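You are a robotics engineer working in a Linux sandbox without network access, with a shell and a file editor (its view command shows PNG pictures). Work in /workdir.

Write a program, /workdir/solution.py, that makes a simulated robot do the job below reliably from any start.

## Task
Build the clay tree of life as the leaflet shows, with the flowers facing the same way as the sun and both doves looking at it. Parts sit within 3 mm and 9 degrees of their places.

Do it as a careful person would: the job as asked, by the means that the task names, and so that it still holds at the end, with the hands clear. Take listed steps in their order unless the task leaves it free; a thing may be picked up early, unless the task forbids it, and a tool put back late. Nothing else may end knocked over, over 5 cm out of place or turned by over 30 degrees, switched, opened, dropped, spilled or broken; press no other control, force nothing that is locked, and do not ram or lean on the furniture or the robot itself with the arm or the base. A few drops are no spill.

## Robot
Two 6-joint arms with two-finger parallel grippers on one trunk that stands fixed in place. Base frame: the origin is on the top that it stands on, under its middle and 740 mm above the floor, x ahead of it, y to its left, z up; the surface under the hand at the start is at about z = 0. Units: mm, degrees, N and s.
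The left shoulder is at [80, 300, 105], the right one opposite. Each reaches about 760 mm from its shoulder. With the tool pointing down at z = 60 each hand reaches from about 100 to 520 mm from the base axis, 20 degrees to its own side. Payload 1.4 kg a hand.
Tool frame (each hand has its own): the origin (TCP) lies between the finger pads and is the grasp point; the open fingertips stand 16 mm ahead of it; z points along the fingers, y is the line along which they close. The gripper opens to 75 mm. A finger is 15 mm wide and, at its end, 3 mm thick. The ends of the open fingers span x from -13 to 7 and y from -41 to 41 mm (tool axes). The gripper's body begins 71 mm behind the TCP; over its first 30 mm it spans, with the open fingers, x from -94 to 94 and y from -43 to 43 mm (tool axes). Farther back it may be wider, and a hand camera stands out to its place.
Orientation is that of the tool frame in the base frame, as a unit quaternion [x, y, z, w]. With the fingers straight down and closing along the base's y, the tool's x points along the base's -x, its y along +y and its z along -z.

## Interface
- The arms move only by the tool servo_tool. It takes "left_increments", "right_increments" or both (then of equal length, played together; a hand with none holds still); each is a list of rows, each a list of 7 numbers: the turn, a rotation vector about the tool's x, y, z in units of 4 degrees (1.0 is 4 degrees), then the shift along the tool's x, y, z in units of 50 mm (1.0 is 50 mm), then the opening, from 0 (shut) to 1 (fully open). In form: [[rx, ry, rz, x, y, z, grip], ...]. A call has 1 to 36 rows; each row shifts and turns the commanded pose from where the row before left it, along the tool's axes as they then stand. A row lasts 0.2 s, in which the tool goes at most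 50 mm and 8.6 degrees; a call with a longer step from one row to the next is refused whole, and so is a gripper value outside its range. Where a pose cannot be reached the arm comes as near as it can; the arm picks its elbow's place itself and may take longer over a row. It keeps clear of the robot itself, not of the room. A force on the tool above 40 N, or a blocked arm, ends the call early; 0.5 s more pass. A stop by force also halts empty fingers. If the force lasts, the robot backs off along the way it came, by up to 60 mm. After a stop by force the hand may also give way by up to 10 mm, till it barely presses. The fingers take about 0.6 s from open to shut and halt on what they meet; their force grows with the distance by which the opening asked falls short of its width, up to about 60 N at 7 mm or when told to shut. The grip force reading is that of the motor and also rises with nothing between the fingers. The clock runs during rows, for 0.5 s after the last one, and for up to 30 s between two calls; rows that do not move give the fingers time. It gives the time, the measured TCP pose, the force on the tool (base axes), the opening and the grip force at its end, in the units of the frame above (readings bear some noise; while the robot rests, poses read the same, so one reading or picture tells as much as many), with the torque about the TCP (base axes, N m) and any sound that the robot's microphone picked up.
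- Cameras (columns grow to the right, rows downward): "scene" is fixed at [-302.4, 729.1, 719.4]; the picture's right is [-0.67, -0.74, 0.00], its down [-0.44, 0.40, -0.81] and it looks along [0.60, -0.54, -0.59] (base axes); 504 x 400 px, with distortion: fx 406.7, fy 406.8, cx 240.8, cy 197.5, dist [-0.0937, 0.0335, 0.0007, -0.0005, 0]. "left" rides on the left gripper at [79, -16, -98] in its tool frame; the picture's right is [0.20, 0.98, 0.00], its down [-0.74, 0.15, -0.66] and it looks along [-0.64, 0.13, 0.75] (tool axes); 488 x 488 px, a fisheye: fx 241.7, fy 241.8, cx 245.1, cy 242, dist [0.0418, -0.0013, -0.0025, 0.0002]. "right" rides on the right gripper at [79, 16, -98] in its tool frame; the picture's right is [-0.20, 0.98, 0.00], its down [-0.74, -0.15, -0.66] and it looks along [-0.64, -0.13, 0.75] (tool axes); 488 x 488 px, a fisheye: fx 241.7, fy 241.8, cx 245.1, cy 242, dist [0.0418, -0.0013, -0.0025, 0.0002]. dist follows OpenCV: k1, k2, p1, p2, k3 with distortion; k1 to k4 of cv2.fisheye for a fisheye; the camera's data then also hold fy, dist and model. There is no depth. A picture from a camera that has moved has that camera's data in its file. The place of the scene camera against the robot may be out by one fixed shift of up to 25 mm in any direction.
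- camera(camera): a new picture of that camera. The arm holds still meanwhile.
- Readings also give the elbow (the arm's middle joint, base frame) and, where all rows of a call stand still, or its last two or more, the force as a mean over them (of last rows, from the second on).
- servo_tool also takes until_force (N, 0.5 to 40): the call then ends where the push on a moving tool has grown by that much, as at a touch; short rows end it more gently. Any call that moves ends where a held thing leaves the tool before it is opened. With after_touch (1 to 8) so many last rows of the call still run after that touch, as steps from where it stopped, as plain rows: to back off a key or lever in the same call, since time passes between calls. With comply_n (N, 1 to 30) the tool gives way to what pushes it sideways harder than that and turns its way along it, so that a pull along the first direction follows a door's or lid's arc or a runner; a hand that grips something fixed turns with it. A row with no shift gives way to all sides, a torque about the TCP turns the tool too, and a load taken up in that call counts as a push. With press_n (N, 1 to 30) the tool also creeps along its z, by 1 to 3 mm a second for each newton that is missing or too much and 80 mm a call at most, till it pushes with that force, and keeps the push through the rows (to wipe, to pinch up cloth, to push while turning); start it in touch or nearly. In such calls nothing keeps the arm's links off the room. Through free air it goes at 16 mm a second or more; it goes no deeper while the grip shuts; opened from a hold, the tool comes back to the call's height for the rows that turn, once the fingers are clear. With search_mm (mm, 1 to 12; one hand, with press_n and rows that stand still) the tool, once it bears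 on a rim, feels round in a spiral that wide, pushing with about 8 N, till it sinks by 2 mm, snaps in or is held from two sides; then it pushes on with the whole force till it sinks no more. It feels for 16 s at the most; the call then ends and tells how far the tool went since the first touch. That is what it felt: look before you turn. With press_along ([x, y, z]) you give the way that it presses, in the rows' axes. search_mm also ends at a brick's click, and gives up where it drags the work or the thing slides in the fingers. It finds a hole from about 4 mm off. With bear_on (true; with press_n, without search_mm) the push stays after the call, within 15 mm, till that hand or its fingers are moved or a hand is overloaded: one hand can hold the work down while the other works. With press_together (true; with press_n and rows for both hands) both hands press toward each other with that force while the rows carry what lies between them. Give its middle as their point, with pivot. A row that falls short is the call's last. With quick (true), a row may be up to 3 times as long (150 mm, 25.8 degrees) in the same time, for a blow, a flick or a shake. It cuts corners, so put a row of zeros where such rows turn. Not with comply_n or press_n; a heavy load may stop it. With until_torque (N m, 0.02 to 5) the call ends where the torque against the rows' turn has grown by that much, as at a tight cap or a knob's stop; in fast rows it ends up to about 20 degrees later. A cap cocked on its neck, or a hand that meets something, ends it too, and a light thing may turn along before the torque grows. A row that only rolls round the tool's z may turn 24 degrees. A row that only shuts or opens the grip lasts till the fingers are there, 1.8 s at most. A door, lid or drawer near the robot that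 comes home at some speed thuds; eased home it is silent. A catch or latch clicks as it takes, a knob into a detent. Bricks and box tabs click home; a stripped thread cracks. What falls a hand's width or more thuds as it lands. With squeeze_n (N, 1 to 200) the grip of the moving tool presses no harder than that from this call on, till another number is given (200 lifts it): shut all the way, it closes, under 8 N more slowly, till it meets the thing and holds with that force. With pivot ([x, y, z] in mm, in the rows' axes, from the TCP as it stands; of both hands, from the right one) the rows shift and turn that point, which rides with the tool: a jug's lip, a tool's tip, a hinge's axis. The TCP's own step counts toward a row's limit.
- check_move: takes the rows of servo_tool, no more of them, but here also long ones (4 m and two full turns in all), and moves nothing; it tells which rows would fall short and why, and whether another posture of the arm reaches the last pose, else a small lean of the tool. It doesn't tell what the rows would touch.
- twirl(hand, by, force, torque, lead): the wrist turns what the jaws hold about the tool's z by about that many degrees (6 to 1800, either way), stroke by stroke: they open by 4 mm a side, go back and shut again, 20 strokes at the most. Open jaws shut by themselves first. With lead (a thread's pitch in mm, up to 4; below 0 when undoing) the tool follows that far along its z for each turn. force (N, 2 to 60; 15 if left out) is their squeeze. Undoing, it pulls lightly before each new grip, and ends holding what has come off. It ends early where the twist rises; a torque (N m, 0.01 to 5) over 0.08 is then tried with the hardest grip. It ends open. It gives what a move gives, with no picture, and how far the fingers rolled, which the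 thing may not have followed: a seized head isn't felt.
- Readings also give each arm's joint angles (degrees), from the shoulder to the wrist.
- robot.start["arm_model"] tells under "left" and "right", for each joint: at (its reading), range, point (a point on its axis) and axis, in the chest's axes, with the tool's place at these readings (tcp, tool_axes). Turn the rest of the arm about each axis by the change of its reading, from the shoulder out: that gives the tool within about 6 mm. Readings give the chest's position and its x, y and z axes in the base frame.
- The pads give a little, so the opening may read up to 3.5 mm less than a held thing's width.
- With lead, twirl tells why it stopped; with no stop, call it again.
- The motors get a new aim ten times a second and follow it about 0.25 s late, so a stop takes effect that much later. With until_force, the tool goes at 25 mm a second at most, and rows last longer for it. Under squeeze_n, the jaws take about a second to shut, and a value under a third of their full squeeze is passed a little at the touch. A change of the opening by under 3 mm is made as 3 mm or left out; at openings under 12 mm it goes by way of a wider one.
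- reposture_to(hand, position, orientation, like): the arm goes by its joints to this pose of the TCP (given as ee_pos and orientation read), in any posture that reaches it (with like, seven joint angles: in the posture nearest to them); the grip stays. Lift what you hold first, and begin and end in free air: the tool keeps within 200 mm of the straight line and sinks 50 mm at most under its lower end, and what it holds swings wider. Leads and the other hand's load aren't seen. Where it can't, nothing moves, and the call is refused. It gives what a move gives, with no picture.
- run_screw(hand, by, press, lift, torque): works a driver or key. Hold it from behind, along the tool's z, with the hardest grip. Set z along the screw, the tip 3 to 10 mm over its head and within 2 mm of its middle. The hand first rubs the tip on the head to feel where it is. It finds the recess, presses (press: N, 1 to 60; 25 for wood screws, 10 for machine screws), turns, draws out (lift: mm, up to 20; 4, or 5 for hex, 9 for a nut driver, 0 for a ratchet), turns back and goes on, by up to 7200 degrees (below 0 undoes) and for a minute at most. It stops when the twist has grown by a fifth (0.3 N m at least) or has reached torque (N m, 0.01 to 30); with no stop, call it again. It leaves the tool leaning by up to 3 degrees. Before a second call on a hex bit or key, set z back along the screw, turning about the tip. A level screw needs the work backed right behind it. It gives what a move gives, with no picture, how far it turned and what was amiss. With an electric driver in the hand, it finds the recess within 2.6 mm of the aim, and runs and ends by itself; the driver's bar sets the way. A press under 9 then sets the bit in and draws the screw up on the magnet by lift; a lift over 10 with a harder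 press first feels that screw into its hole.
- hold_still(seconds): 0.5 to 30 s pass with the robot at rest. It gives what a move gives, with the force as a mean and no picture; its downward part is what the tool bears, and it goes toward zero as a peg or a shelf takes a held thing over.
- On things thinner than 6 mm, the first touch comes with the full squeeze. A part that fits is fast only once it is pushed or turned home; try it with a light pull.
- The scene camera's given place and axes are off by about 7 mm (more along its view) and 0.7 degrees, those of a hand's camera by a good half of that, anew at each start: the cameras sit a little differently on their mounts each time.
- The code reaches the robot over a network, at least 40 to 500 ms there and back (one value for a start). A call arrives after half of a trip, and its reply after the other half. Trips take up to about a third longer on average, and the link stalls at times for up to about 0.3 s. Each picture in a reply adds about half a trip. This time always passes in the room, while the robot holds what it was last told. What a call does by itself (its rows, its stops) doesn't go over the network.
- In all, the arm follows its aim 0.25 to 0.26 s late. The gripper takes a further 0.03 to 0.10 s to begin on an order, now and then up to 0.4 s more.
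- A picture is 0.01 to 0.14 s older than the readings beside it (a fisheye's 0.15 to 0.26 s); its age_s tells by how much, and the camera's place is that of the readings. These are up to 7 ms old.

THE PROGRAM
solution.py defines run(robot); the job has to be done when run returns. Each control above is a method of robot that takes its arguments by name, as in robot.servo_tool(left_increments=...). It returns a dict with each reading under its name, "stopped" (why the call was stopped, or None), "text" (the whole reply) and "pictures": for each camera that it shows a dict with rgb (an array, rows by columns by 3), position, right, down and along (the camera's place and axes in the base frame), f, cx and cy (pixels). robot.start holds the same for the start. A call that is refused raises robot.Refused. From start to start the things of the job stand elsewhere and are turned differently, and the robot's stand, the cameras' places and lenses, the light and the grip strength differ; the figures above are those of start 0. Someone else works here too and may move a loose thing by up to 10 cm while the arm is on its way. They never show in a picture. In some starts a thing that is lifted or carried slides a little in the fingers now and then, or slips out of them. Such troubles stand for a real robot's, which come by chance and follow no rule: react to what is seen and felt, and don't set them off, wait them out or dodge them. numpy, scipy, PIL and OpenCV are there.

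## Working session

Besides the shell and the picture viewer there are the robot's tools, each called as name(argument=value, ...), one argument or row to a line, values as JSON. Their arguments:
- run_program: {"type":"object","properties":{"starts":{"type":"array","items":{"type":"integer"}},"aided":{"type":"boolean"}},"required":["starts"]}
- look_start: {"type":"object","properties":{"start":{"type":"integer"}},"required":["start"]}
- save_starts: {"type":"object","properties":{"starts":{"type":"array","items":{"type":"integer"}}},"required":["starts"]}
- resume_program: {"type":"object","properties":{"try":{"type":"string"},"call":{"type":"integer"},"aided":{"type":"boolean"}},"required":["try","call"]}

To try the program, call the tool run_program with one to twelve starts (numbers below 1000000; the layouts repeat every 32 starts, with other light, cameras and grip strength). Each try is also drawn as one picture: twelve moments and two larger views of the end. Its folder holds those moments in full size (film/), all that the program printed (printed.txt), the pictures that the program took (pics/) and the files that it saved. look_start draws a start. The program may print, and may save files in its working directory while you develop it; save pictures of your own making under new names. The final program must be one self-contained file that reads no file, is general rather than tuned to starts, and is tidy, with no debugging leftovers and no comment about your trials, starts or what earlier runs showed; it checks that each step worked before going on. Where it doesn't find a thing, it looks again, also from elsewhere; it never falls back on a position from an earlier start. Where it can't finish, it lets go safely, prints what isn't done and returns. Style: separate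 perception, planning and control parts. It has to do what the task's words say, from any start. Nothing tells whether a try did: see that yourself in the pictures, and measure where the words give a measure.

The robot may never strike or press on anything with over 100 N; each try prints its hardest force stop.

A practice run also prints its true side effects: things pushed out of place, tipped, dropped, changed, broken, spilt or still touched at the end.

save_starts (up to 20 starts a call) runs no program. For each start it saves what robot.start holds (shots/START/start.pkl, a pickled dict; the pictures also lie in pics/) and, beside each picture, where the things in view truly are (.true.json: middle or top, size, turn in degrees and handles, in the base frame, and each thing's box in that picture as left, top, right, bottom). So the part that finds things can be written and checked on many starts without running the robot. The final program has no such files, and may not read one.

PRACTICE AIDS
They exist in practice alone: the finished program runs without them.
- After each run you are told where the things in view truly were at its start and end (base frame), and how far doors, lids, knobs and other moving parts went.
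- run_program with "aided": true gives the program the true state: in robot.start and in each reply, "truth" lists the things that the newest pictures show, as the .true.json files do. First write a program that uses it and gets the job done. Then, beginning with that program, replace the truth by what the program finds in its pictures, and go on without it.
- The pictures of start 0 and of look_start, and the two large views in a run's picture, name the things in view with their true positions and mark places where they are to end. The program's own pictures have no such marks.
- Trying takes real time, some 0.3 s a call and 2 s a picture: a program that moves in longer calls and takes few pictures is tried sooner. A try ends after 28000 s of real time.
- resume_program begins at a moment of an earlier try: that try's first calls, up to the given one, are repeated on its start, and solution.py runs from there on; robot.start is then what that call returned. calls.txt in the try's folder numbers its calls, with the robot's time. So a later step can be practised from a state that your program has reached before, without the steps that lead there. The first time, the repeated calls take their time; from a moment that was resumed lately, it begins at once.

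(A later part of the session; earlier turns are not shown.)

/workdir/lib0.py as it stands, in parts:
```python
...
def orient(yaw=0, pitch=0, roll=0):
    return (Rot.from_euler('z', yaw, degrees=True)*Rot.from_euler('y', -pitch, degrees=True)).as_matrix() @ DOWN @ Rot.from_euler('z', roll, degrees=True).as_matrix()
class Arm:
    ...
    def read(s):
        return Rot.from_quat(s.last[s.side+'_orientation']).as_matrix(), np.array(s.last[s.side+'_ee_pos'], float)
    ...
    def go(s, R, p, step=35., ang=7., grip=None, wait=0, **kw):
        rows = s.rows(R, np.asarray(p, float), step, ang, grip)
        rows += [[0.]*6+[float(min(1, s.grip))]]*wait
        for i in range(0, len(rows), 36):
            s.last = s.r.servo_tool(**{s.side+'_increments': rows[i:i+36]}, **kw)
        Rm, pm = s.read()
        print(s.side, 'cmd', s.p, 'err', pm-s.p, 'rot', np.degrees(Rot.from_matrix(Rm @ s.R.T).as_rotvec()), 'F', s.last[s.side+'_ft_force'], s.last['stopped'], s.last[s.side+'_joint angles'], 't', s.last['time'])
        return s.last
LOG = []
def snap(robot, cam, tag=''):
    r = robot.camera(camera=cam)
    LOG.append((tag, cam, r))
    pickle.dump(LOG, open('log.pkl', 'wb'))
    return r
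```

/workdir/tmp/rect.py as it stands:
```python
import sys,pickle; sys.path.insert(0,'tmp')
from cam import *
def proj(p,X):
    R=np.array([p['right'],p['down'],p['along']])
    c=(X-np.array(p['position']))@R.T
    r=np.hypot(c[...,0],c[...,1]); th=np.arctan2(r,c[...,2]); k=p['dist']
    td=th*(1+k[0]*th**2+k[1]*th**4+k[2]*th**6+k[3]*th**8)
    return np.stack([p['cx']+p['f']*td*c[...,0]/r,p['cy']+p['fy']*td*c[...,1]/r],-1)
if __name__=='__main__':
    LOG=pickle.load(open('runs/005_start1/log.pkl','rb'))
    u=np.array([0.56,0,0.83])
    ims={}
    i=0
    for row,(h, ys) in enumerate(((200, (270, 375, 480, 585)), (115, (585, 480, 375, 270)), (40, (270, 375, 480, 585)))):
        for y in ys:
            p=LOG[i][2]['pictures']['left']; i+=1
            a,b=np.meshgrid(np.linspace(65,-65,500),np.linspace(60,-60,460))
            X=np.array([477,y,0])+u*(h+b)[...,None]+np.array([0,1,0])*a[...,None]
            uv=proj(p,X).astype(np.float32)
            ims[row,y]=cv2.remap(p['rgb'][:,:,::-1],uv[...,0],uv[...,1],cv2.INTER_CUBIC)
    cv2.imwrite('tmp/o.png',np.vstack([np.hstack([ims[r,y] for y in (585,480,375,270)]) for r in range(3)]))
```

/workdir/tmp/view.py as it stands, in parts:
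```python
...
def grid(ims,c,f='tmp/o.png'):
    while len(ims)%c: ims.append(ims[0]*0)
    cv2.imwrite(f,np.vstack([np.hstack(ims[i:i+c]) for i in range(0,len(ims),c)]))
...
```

View /workdir/tmp/o.png

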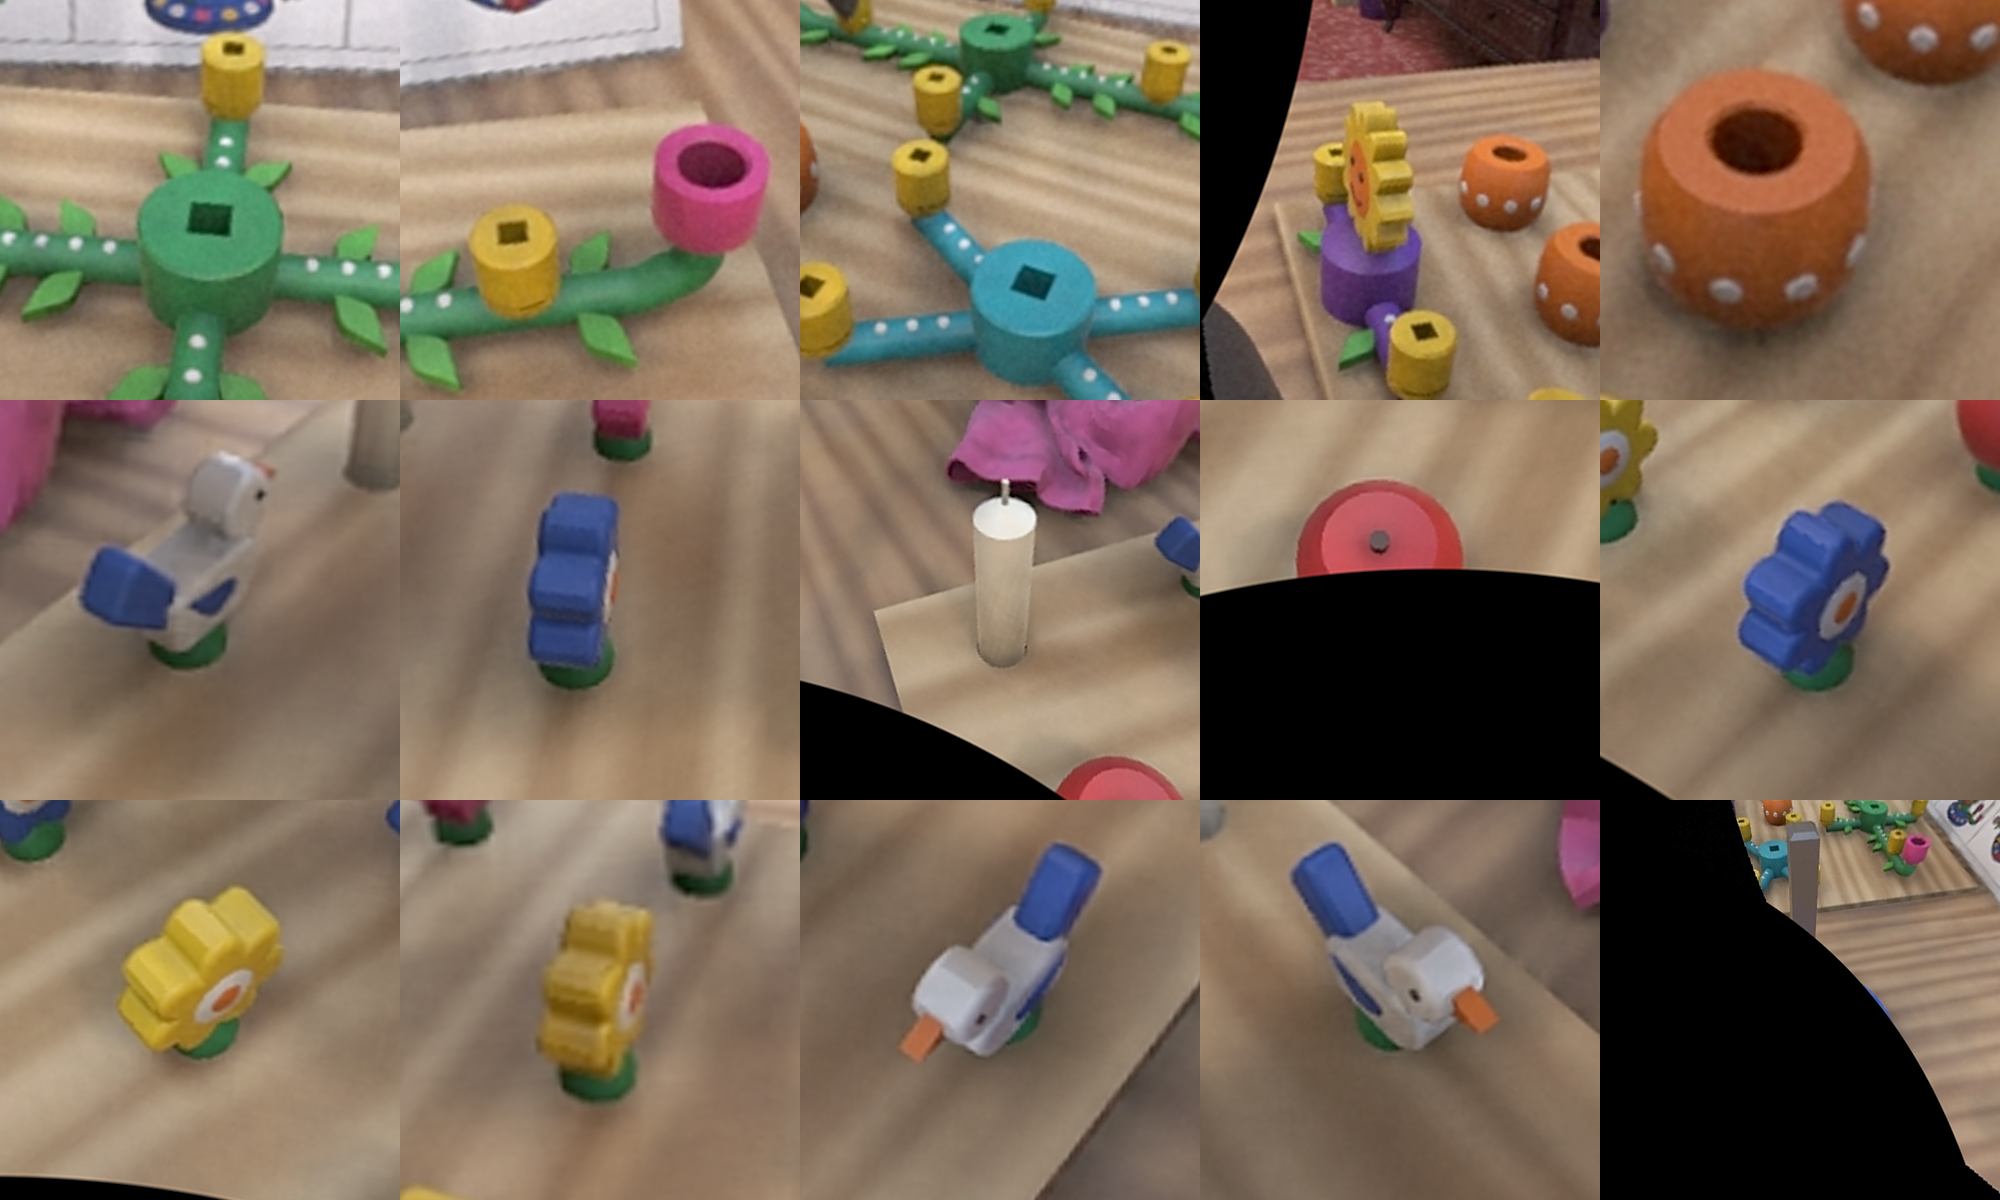

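```bash
cd /workdir; python3 - <<'E'
s=open('lib0.py').read()
s=s.replace("        return s.last\nLOG","        if np.linalg.norm(pm-s.p) > 8 or Rot.from_matrix(Rm @ s.R.T).magnitude() > 0.05:\n            print('RESYNC', s.last['text'][:300].split('left_ee')[0], s.last['text'].split('elbow')[-1]); s.R, s.p = Rm, pm\n        return s.last\nLOG")
open('lib0.py','w').write(s)
E
cat lib0.py kin0.py > solution.py; cat >> solution.py <<'E'
CAM = {'left': np.array([79., -16, -98]), 'right': np.array([79., 16, -98])}
def run(robot):
    tr = robot.start['truth']
    get = lambda n, k=0: [t for t in tr if t['name'] == n][k]
    L = Arm(robot, 'left'); A = Arm(robot, 'right')
    if get('green bough')['yaw'] == -94:
        # left camera watches what the right hand holds
        R = orient(-125, 50)
        L.go(orient(-45, 30), [400, 220, 200], grip=0)
        L.go(R, np.array([400, 60, 125]) - R @ CAM['left'])
        for n, k, dz in (('yellow flower', 1, 58), ('white dove', 0, 60), ('red clay apple', 0, 48), ('candle', 0, 72)):
            t = get(n, k); c = np.array(t['centre'])
            Rg = orient(t['yaw']+180, 0)
            c[2] = 120; A.go(Rg, c, grip=0.6); snap(robot, 'right', n)
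            c[2] = dz; A.go(Rg, c, step=15); snap(robot, 'right', n)
            r = A.go(Rg, c, grip=0, wait=4, squeeze_n=20); print(r['right_grip_width'], r['right_finger_force']); snap(robot, 'right', n)
            c2 = c+[0, 0, 80]; A.go(Rg, c2, step=10); snap(robot, 'right', n)
            for yaw in (0, 45, 90):
                A.go(orient(yaw, 10), [400, -45, 145], wait=1); snap(robot, 'left', n)
            A.go(Rg, c2); A.go(Rg, c+[0, 0, 20], step=10)
            r = A.go(Rg, c+[0, 0, 0], step=2, until_force=6); print(r['text'][:200])
            A.go(A.R, A.p, grip=0.6, wait=3); A.go(Rg, c2)
        print(robot.check_move(right_increments=[[0, 0, 0, 6, 0, 0, 1]])['text'])
    else:
        R = orient(125, 50)
        A.go(orient(45, 30), [400, -160, 200], grip=0)
        A.go(R, np.array([410, -10, 115]) - R @ CAM['right'])
        for n, k, dz in (('sun crown', 0, 84), ('orange bead', 1, 40), ('teal bough', 0, 33)):
            t = get(n, k); c = np.array(t['centre'])
            Rg = orient(t['yaw']+(180 if n == 'sun crown' else 90), 0)
            c[2] = 140; L.go(Rg, c, grip=0.75); snap(robot, 'left', n)
            c[2] = dz; L.go(Rg, c, step=15); snap(robot, 'left', n)
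            r = L.go(Rg, c, grip=0, wait=4, squeeze_n=30); print(r['left_grip_width'], r['left_finger_force']); snap(robot, 'left', n)
            c2 = c.copy(); c2[2] = 165; L.go(Rg, c2, step=10); snap(robot, 'left', n)
            L.go(Rg, [370, 330, 160])
            for yaw in ((90, 30, 0, -50) if n == 'sun crown' else (0, -45, -90)):
                L.go(orient(yaw, 0), [400, 135, 150 if n == 'sun crown' else 125], wait=1); snap(robot, 'right', n)
            L.go(Rg, [370, 330, 160])
            L.go(Rg, c2); L.go(Rg, c+[0, 0, 20], step=10)
            L.go(Rg, c, step=2, until_force=6)
            L.go(L.R, L.p, grip=0.75, wait=3); L.go(Rg, c2)
        A.go(orient(60, 30), [330, -60, 200])
        for yaw, pitch, p in ((90, 30, [220, -10, 130]), (60, 30, [160, 0, 120]), (120, 30, [300, 0, 120]), (120, 55, [300, 30, 100]), (120, 55, [300, 30, 170]), (90, 20, [220, 60, 205]), (90, 30, [220, 140, 205])):
            if p[2] > 200: A.go(A.R, [A.p[0], A.p[1], 205])
            A.go(orient(yaw, pitch), p, wait=1); snap(robot, 'right', 'foot')
        A.go(orient(90, 30), [220, 0, 210]); A.go(orient(90, 30), [220, 0, 120])
        print('STEPS')
        for d in ([0.4, 0, 0], [-0.4, 0, 0], [0, 0.4, 0], [0, -0.4, 0]):
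            for i in range(8): A.go(A.R, A.p+d)
E
```

```text
(no output)
```

run_program(
  starts=[1,3],
  aided=true,
)

```text
start 1: the program ran to its end; ended at 104 s after 79 calls; force stops 0; side effects: none; picture: runs/008_start1/film.png
truly, at the start (base frame, mm): green bough middle [354.0, 370.0, 32.0], turned -94.0 degrees; teal bough middle [209.0, 310.0, 26.0], turned -94.0 degrees; sun crown middle [164.0, 456.0, 48.0], turned -94.0 degrees; orange bead middle [242.0, 494.0, 25.0], turned -94.0 degrees; orange bead middle [237.0, 422.0, 25.0], turned -94.0 degrees; candle middle [402.0, -159.0, 44.0], turned -90.0 degrees; candle middle [402.0, -303.0, 44.0], turned -90.0 degrees; pink flower middle [340.0, -303.0, 34.0], turned -90.0 degrees; pink flower middle [216.0, -159.0, 34.0], turned -90.0 degrees; red clay apple middle [340.0, -159.0, 31.0], turned -90.0 degrees; red clay apple middle [216.0, -303.0, 31.0], turned -90.0 degrees; yellow flower middle [278.0, -231.0, 34.0], turned -90.0 degrees; yellow flower middle [278.0, -159.0, 34.0], turned -90.0 degrees; blue flower middle [216.0, -231.0, 34.0], turned -90.0 degrees; blue flower middle [340.0, -231.0, 34.0], turned -90.0 degrees; white dove middle [402.0, -231.0, 32.0], turned -90.0 degrees
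truly, at the end (base frame, mm): green bough middle [354.0, 370.0, 32.0], turned -94.0 degrees; teal bough middle [209.0, 310.0, 26.0], turned -94.0 degrees; sun crown middle [164.0, 456.0, 48.0], turned -94.0 degrees; orange bead middle [242.0, 494.0, 25.0], turned -94.0 degrees; orange bead middle [237.0, 422.0, 25.0], turned -94.0 degrees; candle middle [402.0, -159.0, 44.0], turned -90.0 degrees; candle middle [402.0, -303.0, 44.0], turned -90.0 degrees; pink flower middle [340.0, -303.0, 34.0], turned -90.0 degrees; pink flower middle [216.0, -159.0, 34.0], turned -90.0 degrees; red clay apple middle [340.0, -159.0, 31.0], turned -90.0 degrees; red clay apple middle [216.0, -303.0, 31.0], turned -90.0 degrees; yellow flower middle [278.0, -231.0, 34.0], turned -90.0 degrees; yellow flower middle [278.0, -159.0, 34.0], turned -90.0 degrees; blue flower middle [216.0, -231.0, 34.0], turned -90.0 degrees; blue flower middle [340.0, -231.0, 34.0], turned -90.0 degrees; white dove middle [402.0, -231.0, 32.0], turned -90.0 degrees
 as far as the arm can: row 1 (row 1: the arm would meet the other arm; short by 32.0 mm and 3.0 degrees)
right joints allow a turn about the tool's z of: [0.0, -60.0]
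chest position: [-0.1, -0.0, 105.0]
chest axes: [[1.0, 0.0, 0.0], [0.0, 1.0, 0.0], [0.0, 0.0, 1.0]]
right cmd [ 402. -159.  152.] err [-47.3  -4.1 -28.1] rot [-1.1  1.7  1.9] F [-6.4, -13.8, -8.5] None [31.7, 17.8, 0.0, 84.4, 79.8, 90.0, -60.3] t 91.9
RESYNC time: 91.9
 : [146.0, -247.2, 355.9]
right hand out of reach, approached as far as the arm can: row 1 (row 1: the arm would meet the other arm; short by 27.0 mm and 1.0 degrees)
right joints allow a turn about the tool's z of: [0.0, -60.0]
chest position: [-0.1, -0.0, 105.0]
chest axes: [[1.0, 0.0, 0.0], [0.0, 1.0, 0.0], [0.0, 0.0, 1.0]]
right cmd [ 402. -159.   92.] err [-47.3  -4.1  31.9] rot [-1.1  1.7  1.9] F [-6.5, -14.5, -8.7] None [31.7, 17.8, 0.0, 84.4, 79.8, 90.0, -60.3] t 92.9
RESYNC time: 92.9
 : [146.0, -247.2, 355.9]
right hand out of reach, approached as far as the arm can: row 1 (row 1: the arm would meet the other arm; short by 11.0 mm and 0.0 degrees)
right joints allow a turn about the tool's z of: [0.0, -60.0]
chest position: [-0.1, -0.0, 105.0]
chest axes: [[1.0, 0.0, 0.0], [0.0, 1.0, 0.0], [0.0, 0.0, 1.0]]
right cmd [ 402. -159.   72.] err [-47.1  -4.1  52. ] rot [-1.1  1.7  1.9] F [-5.7, -13.8, -9.4] None [31.7, 17.8, 0.0, 84.4, 79.8, 90.0, -60.3] t 100.8
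RESYNC time: 100.8
 : [146.0, -247.2, 355.9]
right joints allow a turn about the tool's z of: [0.0, -60.0]
chest position: [-0.1, -0.0, 105.0]
chest axes: [[1.0, 0.0, 0.0], [0.0, 1.0, 0.0], [0.0, 0.0, 1.0]]
time: 100.8
left_ee_pos: [347.9, -50.3, 129.1]
left_orientation: [0.8, 0.418, -0.375, 0.211]
left_ft_force: [6.2, 14.6, 9.1]
left_moment: [-1.55, 0.54, 0.18]
left_grip_width: 0.0
left_finger_force: 45
right cmd [ 354.9 -163.1  124. ] err [0.1 0.  0.1] rot [ 0.2  0.  -0. ] F [-7.0, -14.1, -9.3] None [31.6, 17.8, 0.0, 84.4, 79.8, 90.0, -60.3] t 102.6
right cmd [ 402. -159.  152.] err [-47.   -4.1 -27.9] rot [-0.9  1.7  1.9] F [-6.2, -13.7, -9.9] None [31.6, 17.8, 0.0, 84.4, 79.8, 90.0, -60.3] t 103.5
RESYNC time: 103.5
 : [146.0, -247.2, 355.9]
right hand out of reach, approached as far as the arm can: row 1 (row 1: the arm would meet the other arm; short by 27.0 mm and 1.0 degrees)
right joints allow a turn about the tool's z of: [0.0, -60.0]
chest position: [-0.1, -0.0, 105.0]
chest axes: [[1.0, 0.0, 0.0], [0.0, 1.0, 0.0], [0.0, 0.0, 1.0]]
every row is in reach

start 3: the program ran to its end; ended at 137 s after 118 calls; force stops 0; side effects: none; picture: runs/008_start3/film.png
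truly, at the start (base frame, mm): green bough middle [359.0, 389.0, 32.0], turned -88.0 degrees; teal bough middle [222.0, 313.0, 26.0], turned -88.0 degrees; sun crown middle [161.0, 453.0, 48.0], turned -88.0 degrees; orange bead middle [234.0, 499.0, 25.0], turned -88.0 degrees; orange bead middle [237.0, 427.0, 25.0], turned -88.0 degrees; candle middle [387.0, -193.0, 44.0], turned -96.0 degrees; candle middle [371.0, -336.0, 44.0], turned -96.0 degrees; pink flower middle [309.0, -330.0, 34.0], turned -96.0 degrees; pink flower middle [202.0, -173.0, 34.0], turned -96.0 degrees; red clay apple middle [325.0, -186.0, 31.0], turned -96.0 degrees; red clay apple middle [186.0, -316.0, 31.0], turned -96.0 degrees; yellow flower middle [256.0, -251.0, 34.0], turned -96.0 degrees; yellow flower middle [263.0, -180.0, 34.0], turned -96.0 degrees; blue flower middle [194.0, -244.0, 34.0], turned -96.0 degrees; blue flower middle [317.0, -258.0, 34.0], turned -96.0 degrees; white dove middle [379.0, -265.0, 32.0], turned -96.0 degrees
truly, at the end (base frame, mm): green bough middle [359.0, 389.0, 32.0], turned -88.0 degrees; teal bough middle [222.0, 312.0, 26.0], turned -86.0 degrees; sun crown middle [159.0, 456.0, 48.0], turned -86.0 degrees; orange bead middle [234.0, 499.0, 25.0], turned -88.0 degrees; orange bead middle [300.0, 456.0, 25.0], turned -88.0 degrees; candle middle [387.0, -193.0, 44.0], turned -96.0 degrees; candle middle [371.0, -336.0, 44.0], turned -96.0 degrees; pink flower middle [309.0, -330.0, 34.0], turned -96.0 degrees; pink flower middle [202.0, -173.0, 34.0], turned -96.0 degrees; red clay apple middle [186.0, -316.0, 31.0], turned -96.0 degrees; blue flower middle [194.0, -244.0, 34.0], turned -96.0 degrees; white dove middle [379.0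, -265.0, 32.0], turned -96.0 degrees; blue clay foot middle [220.0, 90.0, 85.0], turned -90.0 degrees; bough board middle [289.0, 386.0, 5.0], turned -88.0 degrees; figure board middle [286.0, -255.0, 11.0], turned -96.0 degrees; tree of life leaflet middle [555.0, 425.0, 133.0], turned -90.0 degrees
[220.   0. 120.] err [ 0.6 -1.6 -1.3] rot [-1.  -0.1 -0.1] F [0.9, 0.8, 0.6] None [58.0, -0.3, 0.0, 107.9, 47.1, 75.3, -28.5] t 125.3
right cmd [220.    0.4 120. ] err [ 0.5 -2.1 -1.3] rot [-1.  -0.1 -0.1] F [0.7, 1.0, 0.5] None [58.0, -0.3, 0.0, 107.9, 47.1, 75.3, -28.5] t 126.1
right cmd [220.    0.8 120. ] err [-0.4 -1.6 -1.3] rot [-0.9 -0.1 -0.1] F [0.2, -0.3, -1.3] None [58.2, -0.3, 0.0, 107.9, 47.1, 75.3, -28.5] t 126.8
right cmd [220.    1.2 120. ] err [-0.3 -2.1 -1.3] rot [-0.9 -0.1 -0.1] F [0.3, 0.5, 1.2] None [58.2, -0.3, 0.0, 107.9, 47.1, 75.3, -28.5] t 127.6
right cmd [220.    1.6 120. ] err [-0.5 -2.2 -1.2] rot [-1.  -0.   0.1] F [-0.8, -1.0, -1.6] None [58.2, -0.2, 0.0, 107.8, 47.1, 75.3, -28.5] t 128.3
right cmd [220.   2. 120.] err [-0.5 -2.5 -1.2] rot [-0.9 -0.1  0.1] F [-0.4, -0.9, -0.8] None [58.3, -0.2, 0.0, 107.8, 47.1, 75.3, -28.5] t 129.1
right cmd [220.    2.4 120. ] err [-0.8 -2.7 -1. ] rot [-0.8 -0.2  0. ] F [0.3, -1.2, -1.0] None [58.3, -0.2, 0.0, 107.7, 47.1, 75.3, -28.4] t 129.9
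right cmd [220.    2.8 120. ] err [-0.8 -3.  -0.9] rot [-0.8 -0.2  0. ] F [-0.7, -0.9, -0.6] None [58.3, -0.2, 0.0, 107.7, 47.1, 75.3, -28.4] t 130.6
right cmd [220.    3.2 120. ] err [-0.6 -2.3 -0.9] rot [-0.8 -0.2  0.1] F [-0.5, -1.1, -0.4] None [58.4, -0.1, 0.0, 107.6, 47.0, 75.3, -28.4] t 131.4
right cmd [220.    2.8 120. ] err [-0.6 -1.9 -0.8] rot [-0.8 -0.2  0.1] F [-0.6, -1.3, -1.3] None [58.4, -0.1, 0.0, 107.6, 47.0, 75.3, -28.4] t 132.1
right cmd [220.    2.4 120. ] err [-0.6 -1.4 -0.8] rot [-0.8 -0.2  0.1] F [-1.0, -1.1, -0.4] None [58.4, -0.1, 0.0, 107.6, 47.0, 75.3, -28.4] t 132.9
right cmd [220.   2. 120.] err [-0.5 -1.6 -1.1] rot [-0.8 -0.2  0. ] F [0.1, 0.7, 0.7] None [58.3, -0.1, 0.0, 107.7, 47.0, 75.3, -28.4] t 133.7
right cmd [220.    1.6 120. ] err [-0.5 -1.2 -1.1] rot [-0.8 -0.2  0. ] F [0.4, 1.0, 1.0] None [58.3, -0.1, 0.0, 107.7, 47.0, 75.3, -28.4] t 134.4
right cmd [220.    1.2 120. ] err [-0.7 -1.1 -0.6] rot [-0.8 -0.2  0. ] F [1.7, 0.7, 1.2] None [58.3, -0.3, 0.0, 107.8, 47.0, 75.3, -28.4] t 135.2
right cmd [220.    0.8 120. ] err [-0.6 -0.9 -0.8] rot [-0.8 -0.2  0. ] F [0.8, 0.1, 0.4] None [58.3, -0.3, 0.0, 107.8, 47.0, 75.3, -28.4] t 135.9
right cmd [220.    0.4 120. ] err [-0.7 -0.5 -0.8] rot [-0.8 -0.2  0. ] F [0.3, 1.1, 0.1] None [58.3, -0.3, 0.0, 107.8, 47.0, 75.3, -28.4] t 136.7
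right cmd [220.   0. 120.] err [-0.3 -0.3 -0.7] rot [-0.8 -0.1 -0.1] F [0.0, 0.8, -0.3] None [58.2, -0.3, 0.0, 107.8, 47.0, 75.3, -28.4] t 137.4
```

```bash
cd /workdir; grep -E '^[0-9.]+ [0-9.]+$' runs/008_start*/printed.txt; cat > tmp/a.py <<'E'
import sys; sys.path.insert(0,'tmp')
from view import *
A=pickle.load(open('runs/008_start1/log.pkl','rb')); B=pickle.load(open('runs/008_start3/log.pkl','rb'))
P=lambda L,i:L[i][2]['pictures'][L[i][1]]
f=lambda p:cv2.resize(p['rgb'][::-1,::-1,::-1],(330,330),interpolation=cv2.INTER_AREA)
grid([f(P(A,i)) for i in (1,2,3,4,5,6)]+[f(P(B,i)) for i in (1,2,3,4,5,6,7,17,18,19,20,21,22,23,24,25,26,27)],6)
E
python3 tmp/a.py
```

```text
runs/008_start1/printed.txt:27.1 0.1
runs/008_start1/printed.txt:12.2 15.9
runs/008_start1/printed.txt:23.8 0.0
runs/008_start1/printed.txt:26.4 0.1
runs/008_start3/printed.txt:10.8 30.1
runs/008_start3/printed.txt:0.0 0.0
runs/008_start3/printed.txt:35.0 29.9
```

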